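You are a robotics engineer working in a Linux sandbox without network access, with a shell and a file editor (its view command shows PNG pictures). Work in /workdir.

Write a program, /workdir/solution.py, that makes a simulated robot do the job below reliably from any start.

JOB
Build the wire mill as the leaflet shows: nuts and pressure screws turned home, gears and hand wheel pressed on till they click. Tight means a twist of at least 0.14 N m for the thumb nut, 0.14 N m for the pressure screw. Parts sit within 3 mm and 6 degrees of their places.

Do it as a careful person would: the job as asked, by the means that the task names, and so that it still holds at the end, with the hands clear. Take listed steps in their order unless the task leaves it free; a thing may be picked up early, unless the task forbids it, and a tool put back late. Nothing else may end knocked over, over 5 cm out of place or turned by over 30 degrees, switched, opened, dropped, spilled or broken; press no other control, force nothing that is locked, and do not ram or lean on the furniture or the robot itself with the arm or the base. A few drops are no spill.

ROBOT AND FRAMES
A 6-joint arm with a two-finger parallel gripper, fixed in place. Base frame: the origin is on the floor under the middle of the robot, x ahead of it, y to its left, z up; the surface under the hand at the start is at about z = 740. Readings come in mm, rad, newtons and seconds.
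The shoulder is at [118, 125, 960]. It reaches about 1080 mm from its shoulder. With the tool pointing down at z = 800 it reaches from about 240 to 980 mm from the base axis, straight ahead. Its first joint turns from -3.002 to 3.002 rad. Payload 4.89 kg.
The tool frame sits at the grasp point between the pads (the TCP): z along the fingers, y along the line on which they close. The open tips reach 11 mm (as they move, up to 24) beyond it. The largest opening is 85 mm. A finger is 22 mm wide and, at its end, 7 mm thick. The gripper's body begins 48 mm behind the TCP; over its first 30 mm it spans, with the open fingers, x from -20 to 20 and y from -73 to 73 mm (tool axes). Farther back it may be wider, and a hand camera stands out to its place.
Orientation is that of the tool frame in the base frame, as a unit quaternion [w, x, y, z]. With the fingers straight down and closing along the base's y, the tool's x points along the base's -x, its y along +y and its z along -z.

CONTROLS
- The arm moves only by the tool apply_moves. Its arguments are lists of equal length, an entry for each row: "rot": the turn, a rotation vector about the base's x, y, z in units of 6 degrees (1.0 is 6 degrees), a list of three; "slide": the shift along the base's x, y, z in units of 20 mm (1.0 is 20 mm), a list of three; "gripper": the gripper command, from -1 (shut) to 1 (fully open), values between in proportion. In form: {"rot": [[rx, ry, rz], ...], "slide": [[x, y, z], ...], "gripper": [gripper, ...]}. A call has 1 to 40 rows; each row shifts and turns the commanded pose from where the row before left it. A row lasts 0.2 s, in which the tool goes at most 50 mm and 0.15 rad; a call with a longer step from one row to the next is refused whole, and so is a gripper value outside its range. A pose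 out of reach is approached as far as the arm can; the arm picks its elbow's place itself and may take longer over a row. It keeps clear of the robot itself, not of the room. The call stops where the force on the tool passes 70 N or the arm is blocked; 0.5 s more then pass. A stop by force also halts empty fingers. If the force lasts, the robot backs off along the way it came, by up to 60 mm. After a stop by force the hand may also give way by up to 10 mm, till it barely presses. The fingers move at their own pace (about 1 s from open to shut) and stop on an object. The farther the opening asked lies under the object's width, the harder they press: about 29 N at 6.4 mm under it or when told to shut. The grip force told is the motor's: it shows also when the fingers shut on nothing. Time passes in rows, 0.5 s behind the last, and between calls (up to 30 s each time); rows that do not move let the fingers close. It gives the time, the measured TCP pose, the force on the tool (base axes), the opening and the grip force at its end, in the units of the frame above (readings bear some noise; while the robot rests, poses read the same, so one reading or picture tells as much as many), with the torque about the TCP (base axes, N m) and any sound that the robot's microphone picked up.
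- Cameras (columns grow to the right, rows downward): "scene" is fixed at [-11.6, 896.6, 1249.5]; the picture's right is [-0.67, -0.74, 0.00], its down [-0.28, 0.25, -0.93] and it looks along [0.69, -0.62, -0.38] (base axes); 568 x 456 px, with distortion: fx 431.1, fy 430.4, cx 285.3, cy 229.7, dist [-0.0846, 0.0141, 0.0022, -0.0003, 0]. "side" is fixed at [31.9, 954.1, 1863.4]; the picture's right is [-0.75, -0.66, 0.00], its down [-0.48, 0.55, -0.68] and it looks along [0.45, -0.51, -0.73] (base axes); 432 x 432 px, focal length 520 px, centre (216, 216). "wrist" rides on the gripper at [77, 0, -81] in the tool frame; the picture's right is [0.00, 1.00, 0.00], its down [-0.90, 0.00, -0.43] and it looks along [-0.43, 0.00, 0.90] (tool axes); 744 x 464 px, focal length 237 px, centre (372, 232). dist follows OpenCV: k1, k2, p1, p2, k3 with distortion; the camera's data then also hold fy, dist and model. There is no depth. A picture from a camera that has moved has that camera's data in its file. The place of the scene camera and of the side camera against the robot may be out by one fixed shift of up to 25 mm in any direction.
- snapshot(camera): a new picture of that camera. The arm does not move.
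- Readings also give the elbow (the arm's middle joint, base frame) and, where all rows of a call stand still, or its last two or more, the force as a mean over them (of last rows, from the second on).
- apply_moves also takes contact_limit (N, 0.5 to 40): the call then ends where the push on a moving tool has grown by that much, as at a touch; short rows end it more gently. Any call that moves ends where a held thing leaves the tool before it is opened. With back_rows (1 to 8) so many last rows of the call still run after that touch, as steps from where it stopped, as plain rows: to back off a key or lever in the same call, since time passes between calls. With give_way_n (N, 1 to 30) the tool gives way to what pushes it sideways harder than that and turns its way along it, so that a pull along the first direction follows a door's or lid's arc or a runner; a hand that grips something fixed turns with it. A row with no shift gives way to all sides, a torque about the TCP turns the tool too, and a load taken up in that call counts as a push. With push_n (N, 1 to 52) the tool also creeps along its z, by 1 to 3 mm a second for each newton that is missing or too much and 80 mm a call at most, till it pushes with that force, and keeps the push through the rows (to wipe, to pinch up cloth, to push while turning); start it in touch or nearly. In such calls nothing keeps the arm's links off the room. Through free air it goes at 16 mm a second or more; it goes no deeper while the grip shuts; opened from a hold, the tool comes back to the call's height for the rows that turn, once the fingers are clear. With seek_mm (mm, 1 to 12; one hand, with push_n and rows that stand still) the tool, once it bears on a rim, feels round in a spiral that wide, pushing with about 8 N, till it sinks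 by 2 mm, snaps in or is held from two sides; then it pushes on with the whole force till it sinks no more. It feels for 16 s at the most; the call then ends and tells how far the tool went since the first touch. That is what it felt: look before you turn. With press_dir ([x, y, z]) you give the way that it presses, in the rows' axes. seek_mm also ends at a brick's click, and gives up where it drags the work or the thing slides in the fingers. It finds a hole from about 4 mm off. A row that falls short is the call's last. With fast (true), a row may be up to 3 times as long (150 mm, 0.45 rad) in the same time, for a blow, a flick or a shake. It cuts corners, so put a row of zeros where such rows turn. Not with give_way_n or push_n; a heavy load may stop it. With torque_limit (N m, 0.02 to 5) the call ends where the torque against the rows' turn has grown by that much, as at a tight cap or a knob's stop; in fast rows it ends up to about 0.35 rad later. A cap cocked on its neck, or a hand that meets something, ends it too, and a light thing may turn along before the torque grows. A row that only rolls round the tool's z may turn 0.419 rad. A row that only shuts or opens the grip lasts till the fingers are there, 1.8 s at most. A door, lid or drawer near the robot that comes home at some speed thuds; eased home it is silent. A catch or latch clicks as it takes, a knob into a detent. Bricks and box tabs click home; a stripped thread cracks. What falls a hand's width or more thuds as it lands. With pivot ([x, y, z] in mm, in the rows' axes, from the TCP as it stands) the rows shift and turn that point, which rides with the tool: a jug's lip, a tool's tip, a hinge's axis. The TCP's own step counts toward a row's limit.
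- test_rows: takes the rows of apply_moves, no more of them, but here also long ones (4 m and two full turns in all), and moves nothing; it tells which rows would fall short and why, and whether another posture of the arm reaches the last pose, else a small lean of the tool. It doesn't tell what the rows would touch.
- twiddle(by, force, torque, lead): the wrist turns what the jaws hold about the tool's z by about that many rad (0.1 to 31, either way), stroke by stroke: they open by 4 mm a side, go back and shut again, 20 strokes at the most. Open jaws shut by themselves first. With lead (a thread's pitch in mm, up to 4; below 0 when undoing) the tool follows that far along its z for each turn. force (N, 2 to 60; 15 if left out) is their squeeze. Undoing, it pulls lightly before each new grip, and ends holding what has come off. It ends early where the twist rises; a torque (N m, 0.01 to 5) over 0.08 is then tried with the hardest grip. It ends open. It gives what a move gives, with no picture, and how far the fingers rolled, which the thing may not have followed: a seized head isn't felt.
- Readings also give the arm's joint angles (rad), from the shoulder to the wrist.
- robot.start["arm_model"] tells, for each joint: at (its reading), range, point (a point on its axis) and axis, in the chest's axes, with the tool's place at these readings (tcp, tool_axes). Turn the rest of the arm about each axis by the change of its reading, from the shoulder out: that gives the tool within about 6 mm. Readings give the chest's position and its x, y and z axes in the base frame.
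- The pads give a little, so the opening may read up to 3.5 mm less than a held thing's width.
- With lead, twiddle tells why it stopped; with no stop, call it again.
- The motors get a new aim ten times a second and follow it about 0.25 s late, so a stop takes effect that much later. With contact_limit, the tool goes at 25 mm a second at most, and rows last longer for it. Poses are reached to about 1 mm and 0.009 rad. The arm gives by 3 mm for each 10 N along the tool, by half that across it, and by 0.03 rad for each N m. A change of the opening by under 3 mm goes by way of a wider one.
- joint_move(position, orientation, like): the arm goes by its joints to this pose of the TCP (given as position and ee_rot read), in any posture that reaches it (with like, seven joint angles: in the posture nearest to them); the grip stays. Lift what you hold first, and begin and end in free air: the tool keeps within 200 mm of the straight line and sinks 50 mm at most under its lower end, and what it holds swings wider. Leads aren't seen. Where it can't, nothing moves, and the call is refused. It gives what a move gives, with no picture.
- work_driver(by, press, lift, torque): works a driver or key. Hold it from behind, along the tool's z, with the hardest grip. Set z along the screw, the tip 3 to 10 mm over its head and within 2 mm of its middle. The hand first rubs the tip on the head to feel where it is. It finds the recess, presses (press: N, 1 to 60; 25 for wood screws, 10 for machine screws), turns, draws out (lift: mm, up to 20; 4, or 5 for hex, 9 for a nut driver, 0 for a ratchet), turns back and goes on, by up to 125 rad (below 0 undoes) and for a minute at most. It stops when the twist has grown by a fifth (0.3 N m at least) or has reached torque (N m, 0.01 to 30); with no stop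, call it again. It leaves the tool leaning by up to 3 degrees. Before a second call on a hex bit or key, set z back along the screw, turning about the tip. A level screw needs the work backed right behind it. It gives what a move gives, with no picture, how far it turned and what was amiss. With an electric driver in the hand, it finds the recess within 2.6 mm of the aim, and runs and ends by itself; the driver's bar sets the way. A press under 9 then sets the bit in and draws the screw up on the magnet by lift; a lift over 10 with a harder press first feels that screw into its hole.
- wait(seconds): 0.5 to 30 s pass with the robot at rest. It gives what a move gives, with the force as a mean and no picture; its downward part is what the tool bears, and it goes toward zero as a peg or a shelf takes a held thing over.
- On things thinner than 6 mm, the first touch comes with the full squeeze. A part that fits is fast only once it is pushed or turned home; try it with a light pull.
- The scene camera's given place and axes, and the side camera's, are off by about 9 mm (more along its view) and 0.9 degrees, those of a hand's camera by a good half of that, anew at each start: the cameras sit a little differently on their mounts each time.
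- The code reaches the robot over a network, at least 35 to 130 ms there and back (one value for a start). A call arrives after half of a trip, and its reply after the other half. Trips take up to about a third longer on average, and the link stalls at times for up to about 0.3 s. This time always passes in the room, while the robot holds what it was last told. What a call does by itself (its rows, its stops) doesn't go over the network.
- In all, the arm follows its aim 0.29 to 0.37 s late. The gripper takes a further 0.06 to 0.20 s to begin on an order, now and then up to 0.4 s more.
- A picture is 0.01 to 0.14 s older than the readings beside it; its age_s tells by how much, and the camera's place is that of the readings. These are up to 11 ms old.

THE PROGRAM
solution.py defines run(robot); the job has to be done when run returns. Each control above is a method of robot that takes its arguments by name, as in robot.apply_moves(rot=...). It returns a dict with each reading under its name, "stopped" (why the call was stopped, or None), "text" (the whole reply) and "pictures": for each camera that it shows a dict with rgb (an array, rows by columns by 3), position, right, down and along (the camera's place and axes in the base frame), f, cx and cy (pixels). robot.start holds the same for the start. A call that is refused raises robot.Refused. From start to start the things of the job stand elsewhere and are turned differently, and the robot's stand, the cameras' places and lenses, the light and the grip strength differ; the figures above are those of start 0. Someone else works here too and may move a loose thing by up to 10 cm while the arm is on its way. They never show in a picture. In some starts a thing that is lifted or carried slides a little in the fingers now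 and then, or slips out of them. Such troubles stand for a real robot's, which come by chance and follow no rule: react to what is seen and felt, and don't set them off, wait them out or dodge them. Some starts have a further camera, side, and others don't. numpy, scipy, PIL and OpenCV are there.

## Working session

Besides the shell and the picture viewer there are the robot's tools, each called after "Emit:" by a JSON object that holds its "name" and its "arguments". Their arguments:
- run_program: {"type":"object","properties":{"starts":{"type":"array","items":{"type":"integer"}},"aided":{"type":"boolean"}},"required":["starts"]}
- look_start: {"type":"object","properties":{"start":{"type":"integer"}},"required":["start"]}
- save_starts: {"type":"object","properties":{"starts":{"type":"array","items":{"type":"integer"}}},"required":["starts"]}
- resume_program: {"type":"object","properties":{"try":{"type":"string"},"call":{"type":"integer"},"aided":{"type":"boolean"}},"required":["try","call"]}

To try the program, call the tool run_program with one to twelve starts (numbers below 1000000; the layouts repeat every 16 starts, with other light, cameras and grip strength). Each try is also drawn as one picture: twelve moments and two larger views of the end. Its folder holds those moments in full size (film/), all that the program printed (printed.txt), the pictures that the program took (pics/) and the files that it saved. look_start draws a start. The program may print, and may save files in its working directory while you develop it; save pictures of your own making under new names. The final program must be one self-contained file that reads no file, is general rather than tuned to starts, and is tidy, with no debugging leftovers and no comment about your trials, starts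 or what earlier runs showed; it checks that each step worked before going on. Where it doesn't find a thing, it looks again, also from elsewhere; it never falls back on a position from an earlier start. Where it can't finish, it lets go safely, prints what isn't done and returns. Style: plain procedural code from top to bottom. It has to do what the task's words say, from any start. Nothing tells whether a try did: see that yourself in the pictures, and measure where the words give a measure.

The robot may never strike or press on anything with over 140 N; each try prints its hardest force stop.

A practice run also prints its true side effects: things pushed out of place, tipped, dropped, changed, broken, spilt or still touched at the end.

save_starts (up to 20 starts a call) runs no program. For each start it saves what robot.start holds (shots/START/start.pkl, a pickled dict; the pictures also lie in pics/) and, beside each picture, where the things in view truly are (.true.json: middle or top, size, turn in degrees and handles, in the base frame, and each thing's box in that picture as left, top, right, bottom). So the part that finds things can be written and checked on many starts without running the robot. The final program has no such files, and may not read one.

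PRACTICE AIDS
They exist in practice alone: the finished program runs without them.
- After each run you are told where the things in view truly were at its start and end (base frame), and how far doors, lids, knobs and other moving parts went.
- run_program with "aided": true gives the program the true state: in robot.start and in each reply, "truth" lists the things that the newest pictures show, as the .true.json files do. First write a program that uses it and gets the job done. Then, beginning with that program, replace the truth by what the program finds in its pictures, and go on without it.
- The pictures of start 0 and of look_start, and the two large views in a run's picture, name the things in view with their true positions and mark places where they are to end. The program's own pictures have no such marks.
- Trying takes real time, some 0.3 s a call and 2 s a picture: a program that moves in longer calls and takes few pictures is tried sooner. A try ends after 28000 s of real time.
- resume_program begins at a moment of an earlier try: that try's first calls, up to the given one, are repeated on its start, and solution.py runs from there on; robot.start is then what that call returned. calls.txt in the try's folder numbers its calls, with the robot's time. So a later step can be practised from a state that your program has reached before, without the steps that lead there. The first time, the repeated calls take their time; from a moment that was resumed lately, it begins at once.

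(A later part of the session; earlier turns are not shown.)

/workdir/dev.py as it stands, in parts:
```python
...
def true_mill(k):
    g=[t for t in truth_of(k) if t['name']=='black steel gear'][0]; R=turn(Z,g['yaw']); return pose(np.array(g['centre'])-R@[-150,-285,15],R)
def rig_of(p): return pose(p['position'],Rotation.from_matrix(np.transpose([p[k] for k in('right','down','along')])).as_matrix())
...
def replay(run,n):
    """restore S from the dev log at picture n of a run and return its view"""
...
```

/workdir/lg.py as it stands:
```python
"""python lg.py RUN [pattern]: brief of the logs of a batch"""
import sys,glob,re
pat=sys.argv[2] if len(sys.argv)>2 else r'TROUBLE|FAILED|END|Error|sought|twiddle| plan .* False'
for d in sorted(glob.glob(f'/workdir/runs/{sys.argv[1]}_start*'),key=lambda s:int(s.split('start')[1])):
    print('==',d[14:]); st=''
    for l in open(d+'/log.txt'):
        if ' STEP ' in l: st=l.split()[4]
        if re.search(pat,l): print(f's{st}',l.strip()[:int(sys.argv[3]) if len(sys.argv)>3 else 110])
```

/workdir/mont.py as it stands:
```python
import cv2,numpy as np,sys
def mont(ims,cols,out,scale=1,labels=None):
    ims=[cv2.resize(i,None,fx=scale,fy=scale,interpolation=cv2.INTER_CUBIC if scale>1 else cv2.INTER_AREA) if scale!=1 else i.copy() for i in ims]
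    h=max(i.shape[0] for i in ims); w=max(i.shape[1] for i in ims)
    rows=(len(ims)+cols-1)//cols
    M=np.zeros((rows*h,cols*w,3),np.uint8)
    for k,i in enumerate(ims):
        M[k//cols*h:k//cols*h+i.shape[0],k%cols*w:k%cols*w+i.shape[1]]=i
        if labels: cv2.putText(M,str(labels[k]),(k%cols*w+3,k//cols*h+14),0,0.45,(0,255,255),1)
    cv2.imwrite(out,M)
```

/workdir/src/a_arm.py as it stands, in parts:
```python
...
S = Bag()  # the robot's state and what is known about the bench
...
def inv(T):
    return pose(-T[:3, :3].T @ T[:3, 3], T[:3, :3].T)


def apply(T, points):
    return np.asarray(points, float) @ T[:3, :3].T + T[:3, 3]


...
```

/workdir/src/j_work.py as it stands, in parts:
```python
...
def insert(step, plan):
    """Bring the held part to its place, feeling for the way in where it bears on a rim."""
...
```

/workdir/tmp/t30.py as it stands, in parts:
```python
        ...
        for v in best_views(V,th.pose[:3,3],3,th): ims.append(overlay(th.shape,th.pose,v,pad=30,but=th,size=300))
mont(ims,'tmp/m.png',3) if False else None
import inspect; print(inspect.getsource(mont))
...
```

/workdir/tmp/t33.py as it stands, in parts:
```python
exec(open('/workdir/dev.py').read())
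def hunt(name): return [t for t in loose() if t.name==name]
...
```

```bash
cd /workdir && python lg.py 015 'TROUBLE|FAILED|END|Error|sought|twiddle' 120
```

```text
== 015_start0
s0 111.2 #47 p18 sought 0.34 [2.9,0.5,2.4]
s7 328.3 #184 p41 sought 5.29 [1.9,-0.5,4.5]
s9 474.2 #249 p47 twiddle 0.22 129.91 the twist at the wrist rose to the torque asked for
s10 609.6 #306 p52 twiddle 0.22 128.72 the twist at the wrist rose to the torque asked for
s14 851.7 #435 p64 twiddle 0.22 53.24 the twist at the wrist rose to the torque asked for
s15 986.8 #494 p67 twiddle 0.22 54.33 the twist at the wrist rose to the torque asked for
s16 1017.0 #510 p70 sought 1.03 [-2.4,1.3,3.2]
s16 1021.2 #514 p71 END cpu 90 real 1971
== 015_start1
s8 333.5 #200 p45 TROUBLE the top plate slipped out of the fingers
s9 407.8 #245 p53 sought -0.96 [1.9,-1.9,6.6]
s9 497.3 #270 p53 twiddle 0.22 114.23 the twist at the wrist rose to the torque asked for
s10 603.8 #311 p56 twiddle 0.22 132.09 the twist at the wrist rose to the torque asked for
s11 627.1 #326 p59 sought 1.39 [-0.9,-4.2,1.5]
s14 852.6 #448 p68 twiddle 0.22 55.03 the twist at the wrist rose to the torque asked for
s15 882.3 #465 p71 sought 3.58 [-0.2,-0.6,5.9]
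s15 999.1 #511 p71 twiddle 0.22 58.36 the twist at the wrist rose to the torque asked for
s16 1032.0 #532 p75 END cpu 91 real 1952
== 015_start3
s0 112.3 #48 p18 sought 0.64 [1.0,-2.9,2.4]
s8 336.9 #198 p42 sought -0.06 [0.1,1.1,-1.6]
s9 455.6 #242 p45 twiddle 0.22 122.21 the twist at the wrist rose to the torque asked for
s10 567.6 #288 p48 twiddle 0.22 122.48 the twist at the wrist rose to the torque asked for
s12 632.4 #333 p54 sought 2.37 [0.4,-5.4,-1.6]
s14 818.0 #425 p60 twiddle 0.22 54.62 the twist at the wrist rose to the torque asked for
s15 848.3 #444 p63 sought 4.13 [-0.9,-2.7,5.1]
s15 856.5 #447 p63 sought 4.13 [-0.1,-0.8,6.0]
s15 876.4 #450 p63 sought 3.86 [0.5,-0.3,5.0]
s15 996.0 #499 p63 twiddle 0.22 54.84 the twist at the wrist rose to the torque asked for
s16 1027.8 #521 p67 END cpu 92 real 1825
== 015_start4
s9 500.7 #267 p49 twiddle 0.22 128.77 the twist at the wrist rose to the torque asked for
s10 609.2 #303 p52 twiddle 0.22 133.27 the twist at the wrist rose to the torque asked for
s14 844.4 #426 p64 twiddle 0.22 51.51 the twist at the wrist rose to the torque asked for
s15 984.9 #488 p67 twiddle 0.22 52.23 the twist at the wrist rose to the torque asked for
s16 997.7 #491 p68 TROUBLE the arm did not get through: stopped in row 32: the arm was blocked (forearm on something outside
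s16 1000.9 #493 p68 TROUBLE the arm did not get through: stopped in row 2: the arm was blocked (forearm on something outside
s16 1004.1 #495 p68 TROUBLE the arm did not get through: stopped in row 2: the arm was blocked (forearm on something outside
s16 1007.3 #497 p68 TROUBLE the arm did not get through: stopped in row 2: the arm was blocked (forearm on something outside
s16 1010.6 #499 p68 TROUBLE the arm did not get through: stopped in row 2: the arm was blocked (forearm on something outside
s16 1013.9 #501 p68 TROUBLE the arm did not get through: stopped in row 2: the arm was blocked (forearm on something outside
s16 1013.9 #501 p68 FAILED the arm did not get through: stopped in row 2: the arm was blocked (forearm on something outside)
s16 1015.0 #502 p68 END cpu 86 real 1885
== 015_start6
s1 142.3 #67 p21 sought 0.40 [-0.0,3.1,2.9]
s4 272.4 #135 p32 sought 0.31 [-0.3,0.1,5.2]
s9 537.1 #278 p49 twiddle 0.22 130.56 the twist at the wrist rose to the torque asked for
s10 642.1 #319 p52 twiddle 0.22 134.53 the twist at the wrist rose to the torque asked for
s13 739.4 #390 p61 sought -0.11 [-0.8,-3.0,-0.4]
s14 894.6 #457 p64 twiddle 0.22 56.20 the twist at the wrist rose to the torque asked for
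s15 1039.9 #521 p67 twiddle 0.22 54.28 the twist at the wrist rose to the torque asked for
s16 1071.1 #543 p71 END cpu 99 real 2029
== 015_start7
s0 132.3 #58 p19 sought 0.62 [-0.4,-3.2,3.0]
s9 508.1 #258 p48 twiddle 0.22 130.69 the twist at the wrist rose to the torque asked for
s10 657.6 #318 p57 twiddle 0.22 113.17 the twist at the wrist rose to the torque asked for
s14 929.8 #462 p71 twiddle 0.22 46.47 the twist at the wrist rose to the torque asked for
s15 1076.3 #525 p74 twiddle 0.22 54.02 the twist at the wrist rose to the torque asked for
s16 1105.1 #544 p78 END cpu 109 real 1942
== 015_start8
s9 340.2 #207 p45 sought -2.75 [-0.4,0.4,6.6]
s9 433.3 #229 p45 twiddle 0.22 128.34 the twist at the wrist rose to the torque asked for
s10 479.8 #258 p50 sought -2.81 [-0.3,0.3,6.5]
s10 568.8 #280 p50 twiddle 0.22 133.53 the twist at the wrist rose to the torque asked for
s12 613.8 #312 p55 TROUBLE the black gear slipped out of the fingers
s12 924.2 #463 p105 TROUBLE the pressure screw slipped out of the fingers
s12 924.2 #463 p105 FAILED the black gear could not be brought to its place
s12 925.3 #464 p105 END cpu 172 real 1616
== 015_start9
s9 403.7 #232 p47 sought -1.99 [0.4,1.2,6.2]
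s9 495.5 #260 p47 twiddle 0.22 117.89 the twist at the wrist rose to the torque asked for
s10 572.6 #304 p54 sought -0.94 [-0.6,0.6,6.6]
s10 660.9 #328 p54 twiddle 0.22 133.99 the twist at the wrist rose to the torque asked for
s13 792.0 #416 p65 sought -0.26 [-1.0,-3.0,0.2]
s14 827.8 #436 p68 sought 3.49 [0.4,-0.3,5.1]
s14 951.6 #484 p68 twiddle 0.22 55.67 the twist at the wrist rose to the torque asked for
s15 1094.7 #546 p71 twiddle 0.22 55.33 the twist at the wrist rose to the torque asked for
s16 1186.5 #597 p82 sought -2.93 [1.8,1.1,4.1]
s16 1191.3 #601 p83 END cpu 120 real 2090
== 015_start11
s9 456.8 #251 p49 twiddle 0.22 126.27 the twist at the wrist rose to the torque asked for
s10 568.7 #293 p52 twiddle 0.22 128.29 the twist at the wrist rose to the torque asked for
s11 601.4 #311 p55 sought 1.31 [0.1,-6.1,0.5]
s13 665.9 #357 p61 sought -0.72 [-0.6,-5.8,-1.3]
s14 807.5 #423 p64 twiddle 0.22 55.55 the twist at the wrist rose to the torque asked for
s15 866.0 #455 p75 sought 3.64 [-1.0,-1.9,5.5]
s15 982.8 #504 p75 twiddle 0.22 56.06 the twist at the wrist rose to the torque asked for
s16 1013.7 #525 p79 END cpu 112 real 1898
== 015_start12
s9 429.1 #235 p46 twiddle 0.22 123.67 the twist at the wrist rose to the torque asked for
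s10 544.1 #278 p49 twiddle 0.22 127.76 the twist at the wrist rose to the torque asked for
s13 688.3 #368 p62 sought 0.53 [-1.0,-2.5,-0.9]
s14 825.8 #430 p65 twiddle 0.22 55.30 the twist at the wrist rose to the torque asked for
s15 954.8 #489 p68 twiddle 0.22 54.97 the twist at the wrist rose to the torque asked for
s16 1002.9 #517 p76 END cpu 116 real 1825
== 015_start13
s6 261.0 #152 p35 TROUBLE the black block slipped out of the fingers
s7 317.4 #186 p43 TROUBLE the black block slipped out of the fingers
s9 403.2 #242 p54 sought -0.99 [-0.4,-1.3,6.7]
s9 495.3 #268 p54 twiddle 0.22 106.35 None
s9 507.5 #269 p54 twiddle 0.17 105.12 the twist at the wrist rose to the torque asked for
s10 615.2 #313 p57 twiddle 0.22 119.77 the twist at the wrist rose to the torque asked for
s14 948.8 #481 p89 twiddle 0.22 55.30 the twist at the wrist rose to the torque asked for
s15 979.2 #497 p92 sought 2.25 [0.0,-0.3,4.8]
s15 1096.7 #541 p92 twiddle 0.22 57.83 the twist at the wrist rose to the torque asked for
s16 1127.1 #560 p95 sought -1.34 [0.0,-0.5,3.5]
s16 1131.2 #564 p96 END cpu 152 real 2021
== 015_start15
s0 87.8 #38 p16 TROUBLE the bearing slipped out of the fingers
s0 115.3 #56 p20 TROUBLE the bearing slipped out of the fingers
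s4 342.7 #190 p42 TROUBLE the red block slipped out of the fingers
s9 530.3 #305 p61 TROUBLE the thumb nut slipped out of the fingers
s9 657.6 #356 p66 twiddle 0.22 126.45 the twist at the wrist rose to the torque asked for
s10 799.4 #415 p73 twiddle 0.22 121.12 the twist at the wrist rose to the torque asked for
s14 1056.1 #556 p85 twiddle 0.22 55.92 the twist at the wrist rose to the torque asked for
s15 1212.0 #623 p88 twiddle 0.22 53.38 the twist at the wrist rose to the torque asked for
s16 1219.3 #626 p89 TROUBLE the arm did not get through: stopped in row 14: the arm was blocked (forearm on something outsid
s16 1236.8 #635 p92 TROUBLE the arm did not get through: stopped in row 11: the arm was blocked; the commanded pose is now t
s16 1251.8 #644 p95 TROUBLE the arm did not get through: stopped in row 8: the arm was blocked; the commanded pose is now th
s16 1253.9 #646 p95 TROUBLE the arm did not get through: stopped in row 2: the arm was blocked; the commanded pose is now th
s16 1256.0 #648 p95 TROUBLE the arm did not get through: stopped in row 2: the arm was blocked (forearm on something outside
s16 1258.0 #650 p95 TROUBLE the arm did not get through: stopped in row 2: the arm was blocked; the commanded pose is now th
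s16 1258.0 #650 p95 FAILED the arm did not get through: stopped in row 2: the arm was blocked; the commanded pose is now the
s16 1259.1 #651 p95 END cpu 115 real 2131
```

View /workdir/runs/015_start9/film.png

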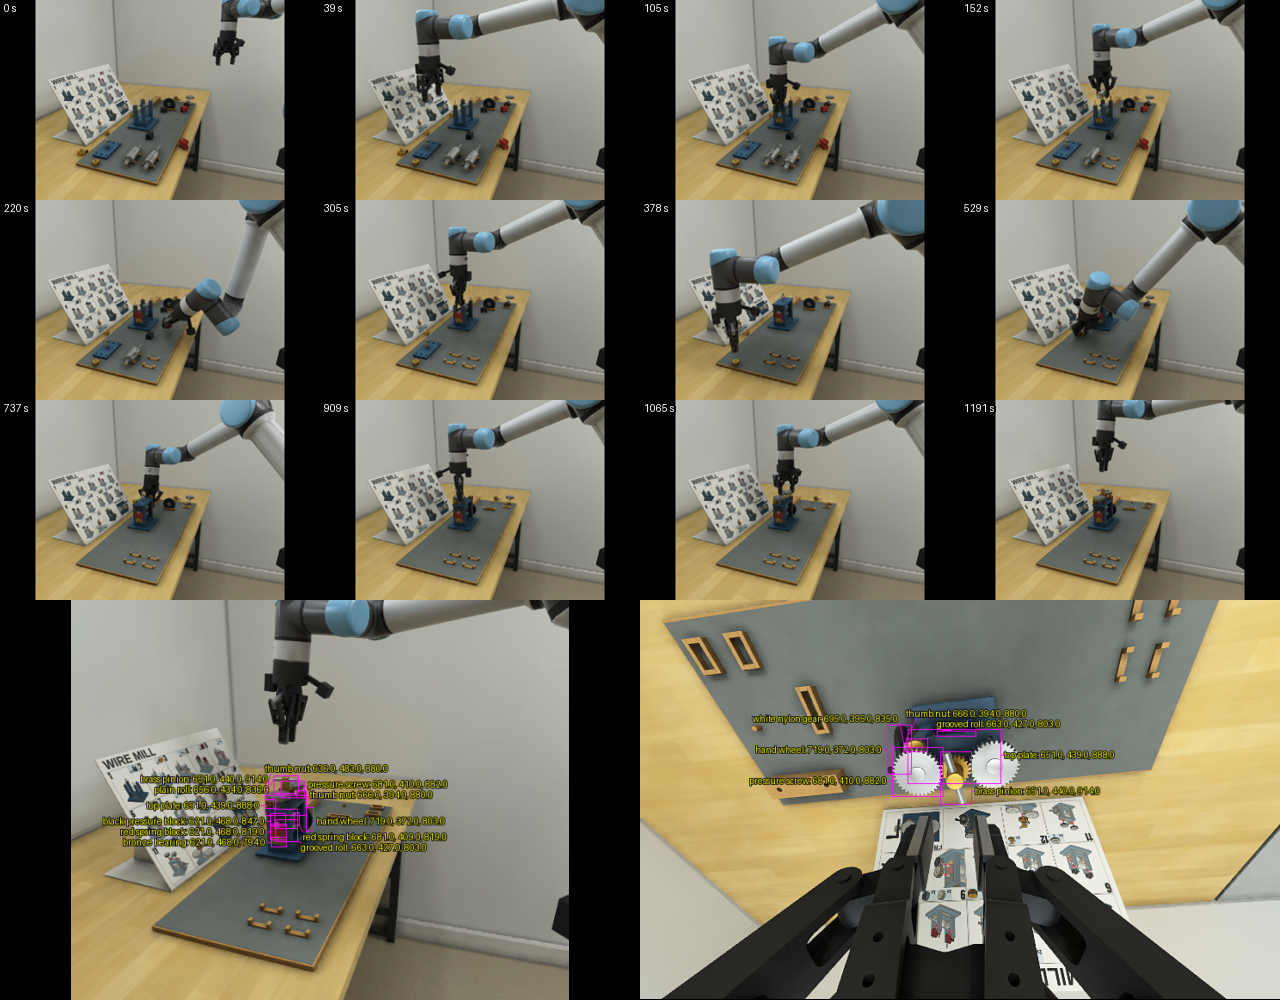

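```bash
cd /workdir && for k in 4 15 9; do echo "== $k"; awk '/STEP 16/,0' runs/015_start$k/log.txt | cut -c1-330 | grep -v " there " | head -22; done; grep -A4 "^#490 " runs/015_start4/replies.txt | cut -c1-260;  grep -A12 "^#625 " runs/015_start15/replies.txt | cut -c1-260; grep -A8 "^#592 " runs/015_start9/replies.txt | cut -c1-330
```

```text
== 4
 986.4 #490 p68 STEP 16 pinion
   cpu 83 real 1863
 986.4 #490 p68 plan pinion False 30 48 5.21 0.00 58.79 23.00 <[-65.5,-431.7,0.2] z[-0.06,-0.97,-0.22] x[-0.98,0.01,0.19]>
 997.7 #491 p68 TROUBLE the arm did not get through: stopped in row 32: the arm was blocked (forearm on something outside); the commanded pose is now the measured one
1000.9 #493 p68 TROUBLE the arm did not get through: stopped in row 2: the arm was blocked (forearm on something outside); the commanded pose is now the measured one
1004.1 #495 p68 TROUBLE the arm did not get through: stopped in row 2: the arm was blocked (forearm on something outside); the commanded pose is now the measured one
1007.3 #497 p68 TROUBLE the arm did not get through: stopped in row 2: the arm was blocked (forearm on something outside); the commanded pose is now the measured one
1010.6 #499 p68 TROUBLE the arm did not get through: stopped in row 2: the arm was blocked (forearm on something outside); the commanded pose is now the measured one
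1013.9 #501 p68 TROUBLE the arm did not get through: stopped in row 2: the arm was blocked (forearm on something outside); the commanded pose is now the measured one
1013.9 #501 p68 FAILED the arm did not get through: stopped in row 2: the arm was blocked (forearm on something outside); the commanded pose is now the measured one
1015.0 #502 p68 END cpu 86 real 1885
== 15
1213.6 #625 p89 STEP 16 pinion
   cpu 108 real 2084
1213.6 #625 p89 plan pinion False 30 48 4.81 2.04 50.66 30.50 <[103.7,-411.6,-0.1] z[0.13,-0.97,-0.2] x[-0.95,-0.18,0.24]>
1219.3 #626 p89 TROUBLE the arm did not get through: stopped in row 14: the arm was blocked (forearm on something outside); the commanded pose is now the measured one
1231.2 #634 p92 plan pinion False 30 48 4.81 2.04 50.66 30.50 <[103.7,-411.6,-0.1] z[0.13,-0.97,-0.2] x[-0.95,-0.18,0.24]>
1236.8 #635 p92 TROUBLE the arm did not get through: stopped in row 11: the arm was blocked; the commanded pose is now the measured one
1247.1 #643 p95 plan pinion False 30 48 4.87 2.04 50.66 30.50 <[103.7,-411.6,-0.1] z[0.13,-0.97,-0.2] x[-0.95,-0.18,0.24]>
1251.8 #644 p95 TROUBLE the arm did not get through: stopped in row 8: the arm was blocked; the commanded pose is now the measured one
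1253.9 #646 p95 TROUBLE the arm did not get through: stopped in row 2: the arm was blocked; the commanded pose is now the measured one
1256.0 #648 p95 TROUBLE the arm did not get through: stopped in row 2: the arm was blocked (forearm on something outside); the commanded pose is now the measured one
1258.0 #650 p95 TROUBLE the arm did not get through: stopped in row 2: the arm was blocked; the commanded pose is now the measured one
1258.0 #650 p95 FAILED the arm did not get through: stopped in row 2: the arm was blocked; the commanded pose is now the measured one
1259.1 #651 p95 END cpu 115 real 2131
== 9
1096.3 #548 p72 STEP 16 pinion
   cpu 105 real 1958
1096.3 #548 p72 plan pinion False 30 48 1.97 0.00 4.31 1.20 <[-51.6,-429.3,0.5] z[-0.01,-0.98,-0.21] x[1.0,0.0,-0.05]>
1103.8 #550 p73 confirm pinion 0.41 [0.41] 0.98 0.40 False <[-51.3,-429.5,0.5] z[-0.01,-0.98,-0.21] x[1.0,-0.0,-0.05]>
      err [0.27,0.36,-0.52] tilt 102
1110.7 #555 p73 gripped pinion 30 29.30 [-0.4,0.43,0.13]
1116.3 #558 p74 inhand pinion [0.38,0.17,0.41,0.37] [[-0.2,0.0,-0.0,3.8,-0.1,-1.3] [-0.9,0.0,5.1,12.5,-16.5,0.2] [-1.0,-0.0,1.3,-14.6,0.3,3.8] [-0.9,-0.0,0.8,4.4,-0.3,-1.4]] <[-90.5,-128.5,33.5] z[-0.96,-0.0,-0.27] x[0.02,-1.0,-0.07]>
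      err [-0.67,0.23,0.44] tilt 106
1122.5 #562 p74 plan pinion False 56 74 2.76 0.00 31.20 53.00 <[-90.0,-130.0,13.8] z[-0.96,-0.0,-0.28] x[0.0,-1.0,0.0]>
1128.9 #564 p75 confirm pinion 0.44 [0.44] 0.95 2.15 False <[-89.3,-131.1,13.8] z[-0.96,0.03,-0.28] x[-0.03,-1.0,0.0]>
      err [-0.18,-0.23,0.67] tilt 102
1135.3 #568 p75 gripped pinion 56 56.10 [0.35,0.09,-0.11]
1142.5 #571 p76 inhand pinion [0.49,0.49,0.39,0.44] [[0.0,-0.1,0.5,-0.2,-3.2,0.0] [-2.3,-0.1,3.8,-1.1,-6.3,-0.1] [-4.9,-0.1,3.2,-1.3,17.8,-0.2] [-5.6,-0.1,8.9,-1.1,-15.8,0.2]] <[-90.5,-127.9,43.2] z[0.27,-0.17,0.95] x[0.5,0.87,0.01]>
      err [-0.5,1.3,0.0] tilt 18
1149.0 #575 p76 plan pinion True 17.60 35.60 1.07 0.00 0.00 0.00 <[-96.9,-126.0,18.0] z[-0.0,0.0,1.0] x[0.5,0.87,-0.0]>
1154.7 #577 p77 confirm pinion 0.39 [0.59] 0.96 4.76 False <[-96.1,-128.8,18.0] z[-0.0,-0.0,1.0] x[0.43,0.9,0.0]>
      err [0.09,-0.09,-0.14] tilt 0
1162.1 #583 p80 find pinion 0.41 0.79 <[-96.0,-128.9,18.0] z[0.0,-0.0,1.0] x[0.37,0.93,-0.0]>
1162.1 #583 p80 plan pinion True 17.60 35.60 0.99 0.00 0.00 0.00 <[-96.0,-128.9,18.0] z[0.0,-0.0,1.0] x[0.37,0.93,-0.0]>
1166.8 #585 p81 confirm pinion 0.43 [0.43] 0.94 0.22 False <[-96.0,-128.8,18.0] z[0.0,-0.0,1.0] x[0.38,0.93,-0.0]>
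      err [0.18,-0.13,-0.14] tilt 0
1172.7 #589 p81 gripped pinion 17.60 18.00 [0.35,0.39,-0.49]
```

```bash
cd /workdir && awk '/STEP 12/,0' runs/015_start8/log.txt | cut -c1-260 | grep -v " there " | head -48;  grep -A8 "^#305 " runs/015_start8/replies.txt | cut -c1-300
```

```text
 601.8 #304 p54 STEP 12 black gear
   cpu 68 real 1133
 601.8 #304 p54 plan black gear True 32 50 3.44 10.00 37.50 37.50 <[-150.0,-285.0,15.6] z[0.0,-1.0,0.0] x[1.0,0.0,0.0]>
 604.7 #306 p55 confirm black gear 0.33 [0.32] 1.00 0.99 False <[-150.2,-284.3,15.6] z[0.01,-1.0,0.0] x[1.0,0.01,0.0]>
      err [-0.16,0.81,0.04] tilt 90
 610.3 #310 p55 gripped black gear 32 30.90 [-0.34,-0.33,-0.29]
 613.8 #312 p55 TROUBLE the black gear slipped out of the fingers
 623.3 #320 p58 find black gear 0.25 0.43 <[-148.9,-296.7,17.8] z[0.96,-0.19,-0.19] x[0.22,0.12,0.97]>
 623.3 #320 p58 plan black gear True 32 50 1.64 10.00 11.45 22.50 <[-148.9,-296.7,17.8] z[0.96,-0.19,-0.19] x[0.19,0.98,-0.0]>
 628.1 #322 p59 confirm black gear 0.09 [0.17] 0.20 2.14 False <[-149.2,-294.8,17.8] z[0.97,-0.17,-0.19] x[0.18,0.98,0.0]>
      err [-0.2,-10.7,1.2] tilt 90
 636.1 #328 p62 find black gear 0.17 0.45 <[4.5,-162.7,17.6] z[0.87,-0.49,-0.0] x[0.08,0.15,0.99]>
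 636.1 #328 p62 find black gear 0.21 0.42 <[-40.6,-228.5,20.6] z[0.6,-0.79,-0.1] x[0.17,-0.0,0.99]>
 636.1 #328 p62 plan hand wheel False 72 79 6.53 0.00 58.18 53.17 <[-63.4,-221.0,36.0] z[0.0,-1.0,0.0] x[1.0,0.0,0.0]>
 647.3 #330 p63 confirm hand wheel 0.47 [0.27] 0.78 2.54 False <[-64.1,-219.2,36.0] z[0.02,-1.0,0.0] x[1.0,0.02,-0.0]>
      err [-0.8,1.8,-0.6] tilt 90
 655.9 #336 p66 plan hand wheel False 72 79 6.48 0.00 58.18 53.17 <[-64.1,-219.2,36.0] z[0.02,-1.0,0.0] x[1.0,0.02,-0.0]>
 667.8 #338 p67 confirm hand wheel 0.52 [0.52] 0.95 2.26 False <[-63.6,-220.4,36.0] z[-0.01,-1.0,0.0] x[1.0,-0.01,-0.0]>
      err [-0.76,0.68,-0.56] tilt 90
 674.0 #342 p67 gripped hand wheel 72 70.80 [0.2,0.1,2.2]
 677.8 #345 p68 inhand hand wheel [0.35,0.45,0.38,0.47] [[-0.9,-0.0,0.3,2.1,0.4,1.2] [-0.1,0.0,3.2,2.5,0.7,2.7] [-6.3,-0.0,9.2,-1.3,18.1,-2.5] [0.2,-0.1,0.5,-2.9,-2.0,-5.6]] <[-109.5,-129.8,54.9] z[0.35,-0.94,0.04] x[0.91,0.33,-0.24]>
      err [-0.24,0.17,0.99] tilt 89
 683.7 #349 p68 plan pressure screw False 50 68 0.91 0.00 0.00 0.00 <[12.0,-152.7,40.2] z[-0.0,0.0,1.0] x[1.0,-0.08,0.0]>
 699.3 #351 p69 confirm pressure screw 0.24 [0.25] 0.23 0.38 False <[11.9,-152.4,40.2] z[-0.0,0.0,1.0] x[1.0,-0.08,0.0]>
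      err [-86.9,213.9,-0.3] tilt 0
 706.6 #357 p72 find pressure screw 0.21 0.65 <[12.3,-151.9,40.2] z[-0.0,-0.0,1.0] x[1.0,-0.06,0.0]>
 706.6 #357 p72 find black gear 0.24 0.42 <[-108.1,-126.9,8.1] z[0.04,-0.13,0.99] x[1.0,-0.01,-0.04]>
 706.6 #357 p72 plan pressure screw False 50 68 0.92 0.00 0.00 0.00 <[12.3,-151.9,40.2] z[-0.0,-0.0,1.0] x[1.0,-0.06,0.0]>
 721.6 #359 p73 confirm pressure screw 0.27 [0.27] 0.73 0.26 True <[12.4,-151.7,40.2] z[-0.0,-0.0,1.0] x[1.0,-0.06,0.0]>
      err [-86.5,214.6,-0.3] tilt 0
 726.7 #362 p73 gripped pressure screw 50 51.00 [0.29,0.52,0.08]
 731.5 #365 p74 inhand pressure screw [0.32,0.19,0.2,0.18] [[0.81,-0.1,-0.3,-0.07,-0.16,0.15] [-5.8,-0.0,5.7,-0.3,-4.6,-5.0] [-2.1,0.0,1.4,-0.1,-11.7,-0.1] [-3.3,-0.0,8.9,-0.0,16.0,0.1]] <[-89.6,128.6,62.0] z[0.01,-0.01,1.0] x[0.87,0.49,-0.0]>
      err [-188.5,495.0,21.5] tilt 0
 737.6 #369 p74 plan black gear True 32 42 5.32 0.00 45.51 45.00 <[-108.1,-126.9,8.1] z[0.04,-0.13,0.99] x[0.95,0.31,-0.0]>
 742.2 #371 p75 confirm black gear 0.00 [0.19] 0.55 0.47 False <[-108.6,-126.9,8.1] z[0.04,-0.13,0.99] x[0.95,0.3,0.0]>
      err [40.5,157.2,-8.5] tilt 90
 750.7 #377 p78 find black gear 0.35 0.57 <[-140.9,-291.9,22.2] z[0.99,-0.08,0.13] x[-0.12,0.17,0.98]>
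 750.7 #377 p78 plan black gear True 32 50 1.71 10.00 30.12 22.50 <[-140.9,-291.9,22.2] z[0.99,-0.08,0.13] x[0.08,1.0,-0.0]>
 755.9 #379 p79 confirm black gear 0.00 [0.17] 0.28 0.89 False <[-141.1,-292.4,22.2] z[0.99,-0.06,0.13] x[0.06,1.0,-0.0]>
      err [7.9,-8.4,5.6] tilt 90
 764.1 #385 p82 find black gear 0.20 0.66 <[-83.8,-142.8,16.4] z[-0.74,-0.62,-0.26] x[-0.11,-0.27,0.96]>
 764.1 #385 p82 find black gear 0.18 0.54 <[-101.9,-153.4,18.8] z[0.4,-0.91,-0.14] x[0.24,-0.04,0.97]>
 764.1 #385 p82 find black gear 0.22 0.32 <[-84.1,-143.3,17.0] z[-0.74,-0.62,-0.26] x[-0.17,-0.21,0.96]>
 764.1 #385 p82 plan hand wheel False 72 85 1.51 0.00 10.00 10.00 <[-110.0,-130.0,35.2] z[0.34,-0.94,0.0] x[0.88,0.32,-0.34]>
 773.5 #387 p83 confirm hand wheel 0.27 [0.56] 0.96 2.88 False <[-109.9,-129.3,35.2] z[0.28,-0.96,0.0] x[0.9,0.27,-0.34]>
      err [-3.7,-0.7,-0.4] tilt 90
 781.2 #393 p86 find hand wheel 0.53 0.80 <[-106.8,-128.5,35.2] z[0.33,-0.94,0.02] x[0.79,0.27,-0.54]>
 781.2 #393 p86 plan hand wheel False 72 85 1.20 0.00 3.26 10.00 <[-106.8,-128.5,35.2] z[0.33,-0.94,0.02] x[0.79,0.27,-0.54]>
#305 604.7 apply_moves 8  p[-150.4,-329.8,81.8] F[-0.0,-0.2,-0.5] T[0.0,0.01,-0.0] gap 49.8 0.1 
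#307 606.3 apply_moves 3  p[-150.1,-302.7,45.5] F[0.3,0.2,-1.0] T[-0.02,0.03,0.02] gap 49.8 0.0 
#308 607.9 apply_moves 4 {'contact_limit': 5} p[-149.5,-294.1,35.6] F[-0.0,-0.1,-0.2] T[0.01,0.03,-0.0] gap 49.8 0.1 
#309 608.8 apply_moves 1  p[-150.5,-294.6,34.9] F[0.1,-0.4,-0.3] T[-0.02,0.0,0.03] gap 49.8 0.0 
#310 610.3 apply_moves 1  p[-150.5,-294.6,35.0] F[1.0,-0.0,-0.2] T[-0.02,0.03,0.02] gap 30.9 31.2 mean force: [0.29, 0.03, 0.06]
#311 611.6 apply_moves 3  p[-150.2,-294.5,58.9] F[0.3,0.1,-1.4] T[-0.05,0.02,-0.05] gap 30.9 30.6 
#312 613.8 apply_moves 10  p[-50.9,-177.6,107.7] F[0.6,0.9,-0.8] T[-0.04,0.05,0.01] gap 0.0 24.7 stopped in row 8: the held thing left the tool; the commanded pose is now the measured one
#313 615.2 apply_moves 1  p[-52.2,-180.5,107.0] F[0.1,0.4,-0.1] T[0.02,0.02,-0.0] gap 29.7 0.0 mean force: [0.2, -0.13, -0.06]
#314 616.4 apply_moves 2  p[-52.1,-195.9,127.4] F[-0.3,0.1,-0.3] T[0.01,0.02,0.01] gap 29.7 0.1 
```

```bash
cd /workdir && cat > tmp/t34.py <<'E'
exec(open('/workdir/dev.py').read())
ims=[]
for n in (56,57,58,59,60,61,62,63):
    v=replay('015_start8',n); ims.append(v.rgb[::-1,::-1,::-1].copy())
    print(n,[(t['name'],apply(inv(S.mill),t['centre']).round(),t['tilt'],t['yaw']) for t in S.truth if 'black steel' in t['name']])
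mont(ims[:4],2,'tmp/m.png')
E
python tmp/t34.py; grep -A4 "^#490 \|^#489 " runs/015_start4/replies.txt | cut -c1-260;  grep -A12 "^#624 " runs/015_start15/replies.txt | cut -c1-200; grep -A8 "^#593 " runs/015_start9/replies.txt | cut -c1-330; awk '/STEP 16/,0' runs/015_start9/log.txt | tail -9 | cut -c1-300
```

```text
56 [('black steel gear', array([-149., -284.,   17.]), 90, 0.0)]
57 [('black steel gear', array([-149., -284.,   17.]), 90, 0.0)]
58 [('black steel gear', array([-149., -284.,   17.]), 90, 0.0)]
59 [('black steel gear', array([-149., -284.,   17.]), 90, 0.0)]
60 [('black steel gear', array([-149., -284.,   17.]), 90, 0.0)]
61 [('black steel gear', array([-149., -284.,   17.]), 90, 0.0)]
62 [('black steel gear', array([-149., -284.,   17.]), 90, 0.0)]
63 [('black steel gear', array([-149., -284.,   17.]), 90, 0.0)]
#489 986.4 apply_moves 4  p[-0.9,-42.0,203.2] F[-0.2,-0.4,-0.5] T[0.0,0.03,0.04] gap 59.7 0.1 
#491 997.7 apply_moves 35  p[-51.5,-420.6,90.7] F[-0.5,-0.1,-0.1] T[-0.0,-0.03,0.03] gap 47.9 0.0 the forearm leant on something, up to 65 N | hardest press of base, trunk or arm so far: 64 N | stops so far: 1 | stopped in row 32: the arm was blocked (forearm 
#492 998.6 apply_moves 1  p[-51.5,-420.5,90.8] F[0.8,0.1,0.1] T[-0.01,0.0,0.0] gap 47.9 0.1 mean force: [0.05, 0.15, 0.14] | hardest press of base, trunk or arm so far: 64 N | stops so far: 1
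#493 1000.9 apply_moves 2  p[-52.0,-418.7,101.7] F[-0.3,0.2,-0.4] T[0.0,0.02,0.03] gap 47.9 0.1 the forearm leant on something, up to 70 N | hardest press of base, trunk or arm so far: 64 N | stops so far: 2 | stopped in row 2: the arm was blocked (forearm on 
#494 1001.8 apply_moves 1  p[-52.0,-418.6,101.7] F[-1.0,0.6,-0.1] T[0.01,-0.01,-0.01] gap 47.9 0.2 mean force: [-0.06, 0.08, 0.14] | hardest press of base, trunk or arm so far: 64 N | stops so far: 2
#624 1213.6 apply_moves 4  p[0.8,-41.9,203.1] F[-0.8,-0.6,0.3] T[0.02,0.02,-0.0] gap 60.0 0.0 
#626 1219.3 apply_moves 14  p[120.9,-417.2,89.4] F[1.1,0.1,0.2] T[0.01,0.02,0.01] gap 48.3 0.1 the forearm leant on something, up to 73 N | stops so far: 1 | stopped in row 14: the arm was blocked (fo
#627 1220.5 apply_moves 1  p[120.8,-417.0,89.4] F[0.3,-0.2,-0.0] T[-0.01,-0.03,-0.03] gap 48.3 0.0 mean force: [-0.04, -0.04, -0.12] | stops so far: 1
#628 1221.6 apply_moves 2  p[128.0,-428.9,106.5] F[-0.5,0.2,-0.1] T[0.01,-0.0,-0.01] gap 48.3 0.0 the forearm leant on something, up to 34 N | hardest press of base, trunk or arm so far: 31 N | stops 
#629 1224.8 apply_moves 7  p[137.7,-387.1,159.1] F[-0.6,0.4,0.1] T[0.03,-0.04,-0.0] gap 84.9 0.1 the forearm leant on something, up to 30 N | hardest press of base, trunk or arm so far: 31 N | stops s
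#631 1228.4 apply_moves 9  p[161.2,-416.2,158.4] F[1.4,0.6,-0.3] T[-0.02,0.0,0.01] gap 84.9 0.1 hardest press of base, trunk or arm so far: 31 N | stops so far: 1
#633 1231.2 apply_moves 9  p[136.7,-452.9,159.2] F[0.1,1.1,0.3] T[0.01,-0.02,-0.02] gap 84.9 0.2 hardest press of base, trunk or arm so far: 31 N | stops so far: 1
#635 1236.8 apply_moves 12  p[126.5,-433.7,90.3] F[-0.2,-0.1,0.1] T[0.0,0.01,0.02] gap 48.2 0.1 the forearm leant on something, up to 60 N | hardest press of base, trunk or arm so far: 31 N | stops so
#636 1237.8 apply_moves 1  p[126.5,-433.6,90.5] F[-0.1,0.6,0.3] T[-0.03,-0.02,0.02] gap 48.2 0.1 mean force: [-0.37, 0.03, 0.0] | hardest press of base, trunk or arm so far: 31 N | stops so far: 2
#637 1239.0 apply_moves 2  p[131.3,-445.2,106.8] F[0.9,-0.3,-0.4] T[0.01,0.01,-0.0] gap 48.2 0.1 the forearm leant on something, up to 33 N | hardest press of base, trunk or arm so far: 32 N | stops s
#638 1241.6 apply_moves 9  p[144.7,-473.9,161.5] F[-0.4,-0.3,1.0] T[0.01,-0.05,0.0] gap 84.6 0.1 the forearm leant on something, up to 33 N | hardest press of base, trunk or arm so far: 33 N | stops s
#640 1244.3 apply_moves 9  p[166.0,-432.3,159.8] F[-0.1,0.5,0.8] T[0.0,0.02,0.01] gap 84.6 0.0 hardest press of base, trunk or arm so far: 33 N | stops so far: 2
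#642 1247.1 apply_moves 9  p[143.6,-398.5,158.2] F[0.3,-0.2,0.4] T[0.03,-0.01,0.04] gap 84.6 0.0 hardest press of base, trunk or arm so far: 33 N | stops so far: 2
#593 1178.8 apply_moves 2  p[-4.6,0.2,210.2] F[-0.0,-0.42,-0.8] T[0.01,-0.0,-0.01] gap 18.0 28.5 
#594 1179.9 apply_moves 2  p[-4.2,0.1,201.3] F[-0.5,0.5,-1.4] T[0.01,0.05,-0.02] gap 18.0 28.5 
#595 1181.7 apply_moves 5 {'contact_limit': 4} p[-4.2,0.4,194.7] F[0.8,1.9,1.4] T[0.1,-0.04,-0.0] gap 18.0 28.8 
#596 1183.1 apply_moves 3 {'contact_limit': 8} p[-4.2,0.9,187.8] F[2.0,2.1,-1.5] T[0.04,-0.09,0.01] gap 17.2 28.7 stopped in row 3: the force on the tool changed by as much as was asked; the commanded pose now lies on the row's line, as far along as the tool got
#597 1186.5 apply_moves 3 {'push_n': 8, 'seek_mm': 3, 'press_dir': [0.0, 0.0, -1.0]} p[-2.8,0.6,178.2] F[1.6,0.3,1.1] T[0.0,0.0,0.02] gap 17.2 28.7 mean force: [0.55, 2.04, 4.15] | the tool went since the first touch: [1.1, 1.0, -7.0] | stopped in row 3: it sank and bears again, or is held from two sides; the commanded pose is n
#598 1188.4 apply_moves 1  p[-2.8,0.6,178.2] F[-0.14,-0.57,-0.3] T[-0.02,-0.02,-0.03] gap 24.5 0.1 mean force: [0.12, 0.09, 0.17]
#599 1190.0 apply_moves 4  p[-6.0,1.2,224.3] F[0.78,0.21,-0.4] T[-0.01,-0.02,0.0] gap 24.5 0.1 
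#601 1191.3 apply_moves 2  p[-8.5,2.5,284.0] F[0.07,0.64,0.3] T[0.04,-0.01,-0.0] gap 24.5 0.0 
1172.7 #589 p81 gripped pinion 17.60 18.00 [0.35,0.39,-0.49]
1177.3 #592 p82 inhand pinion [0.36,0.42,0.37,0.32] [[-0.03,0.02,0.03,-0.14,-0.83,0.17] [-2.2,-0.0,3.6,-0.4,6.6,-5.6] [-10.7,-0.0,8.7,0.8,-9.4,-13.5] [-5.4,-0.0,6.0,-0.2,-0.5,18.1]] <[4.3,0.7,186.9] z[0.12,-0.0,0.99] x[0.99,0.1,-0.12]>
      err [2.2,-0.0,-3.2] tilt 0
1181.7 #595 p82 entered False 13.68 [0.8,1.9,1.4]
1183.1 #596 p82 deep True 6.78 0.00 [2.0,2.1,-1.5]
1186.5 #597 p82 sought -2.93 [1.8,1.1,4.1]
1190.0 #600 p83 seated pinion [[0.41 417.13 [0.8,0.23,-0.39]] [0.40 415.60 [0.36,0.25,0.52]]]
      true [0.7,0.7,161.9] tilt 0
1191.3 #601 p83 END cpu 120 real 2090
```

View /workdir/tmp/m.png

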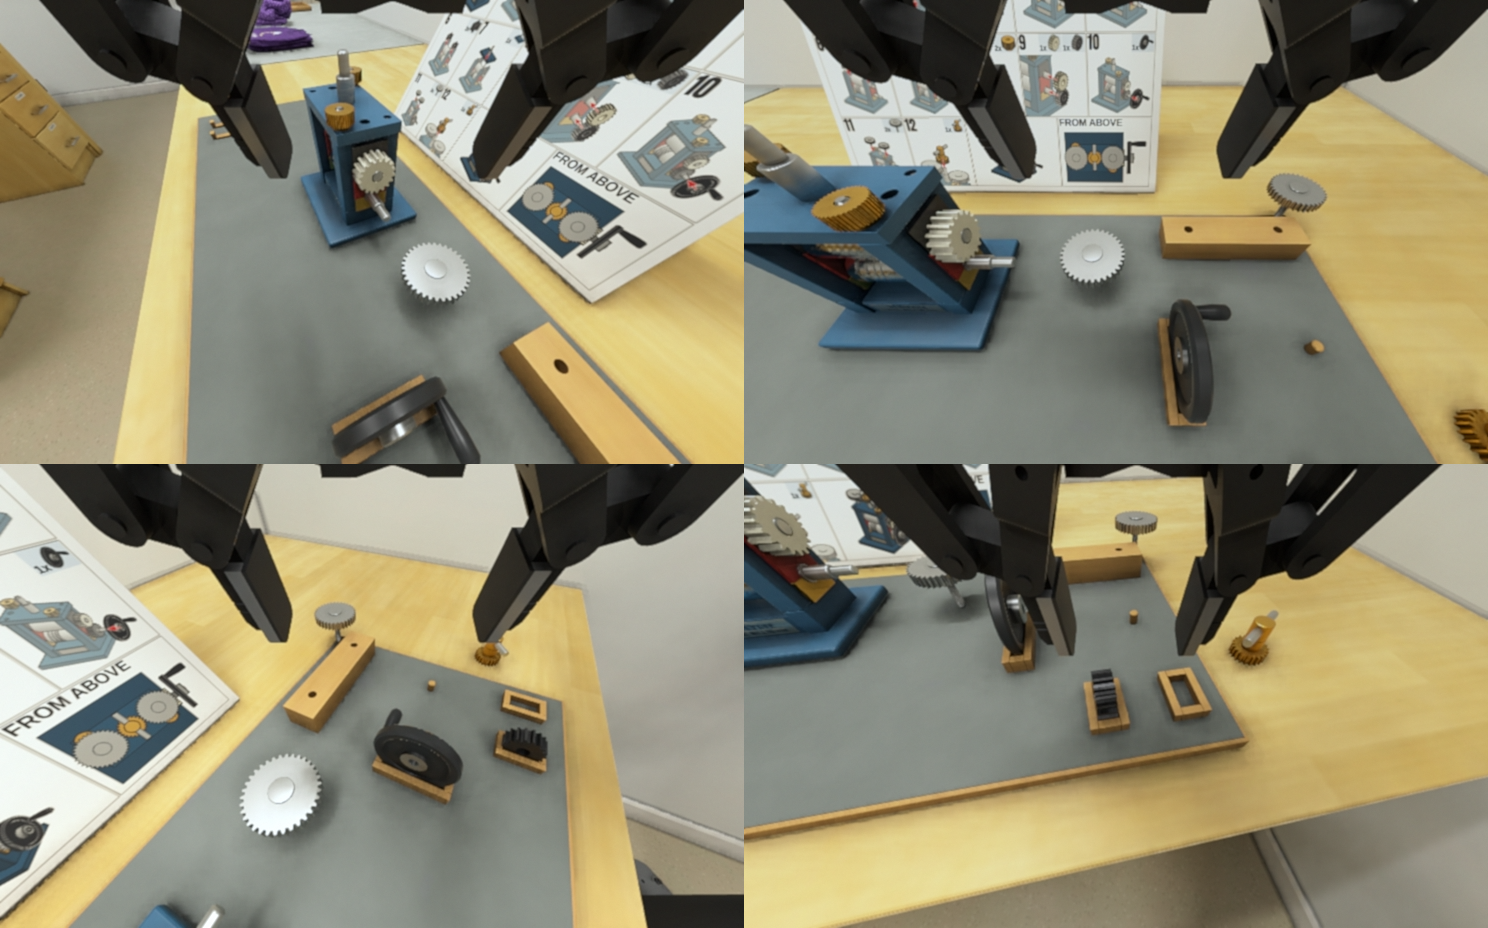

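```bash
cd /workdir && ls runs/015_start4/film runs/015_start15/film | head -40; python - <<'E'
import cv2,glob,sys
sys.path.insert(0,'.')
from mont import mont
ims=[]
for k in (4,15):
    f=cv2.imread(f'runs/015_start{k}/film.png'); ims.append(f[600:,:640])
    ims.append(f[600:,640:])
mont(ims,2,'tmp/m.png')
E
```

```text
runs/015_start15/film:
00_0s.png
01_39s.png
02_105s.png
03_148s.png
04_209s.png
05_292s.png
06_451s.png
07_619s.png
08_814s.png
09_952s.png
10_1114s.png
11_1259s.png

runs/015_start4/film:
00_0s.png
01_38s.png
02_93s.png
03_137s.png
04_189s.png
05_261s.png
06_327s.png
07_451s.png
08_621s.png
09_806s.png
10_897s.png
11_1015s.png
```

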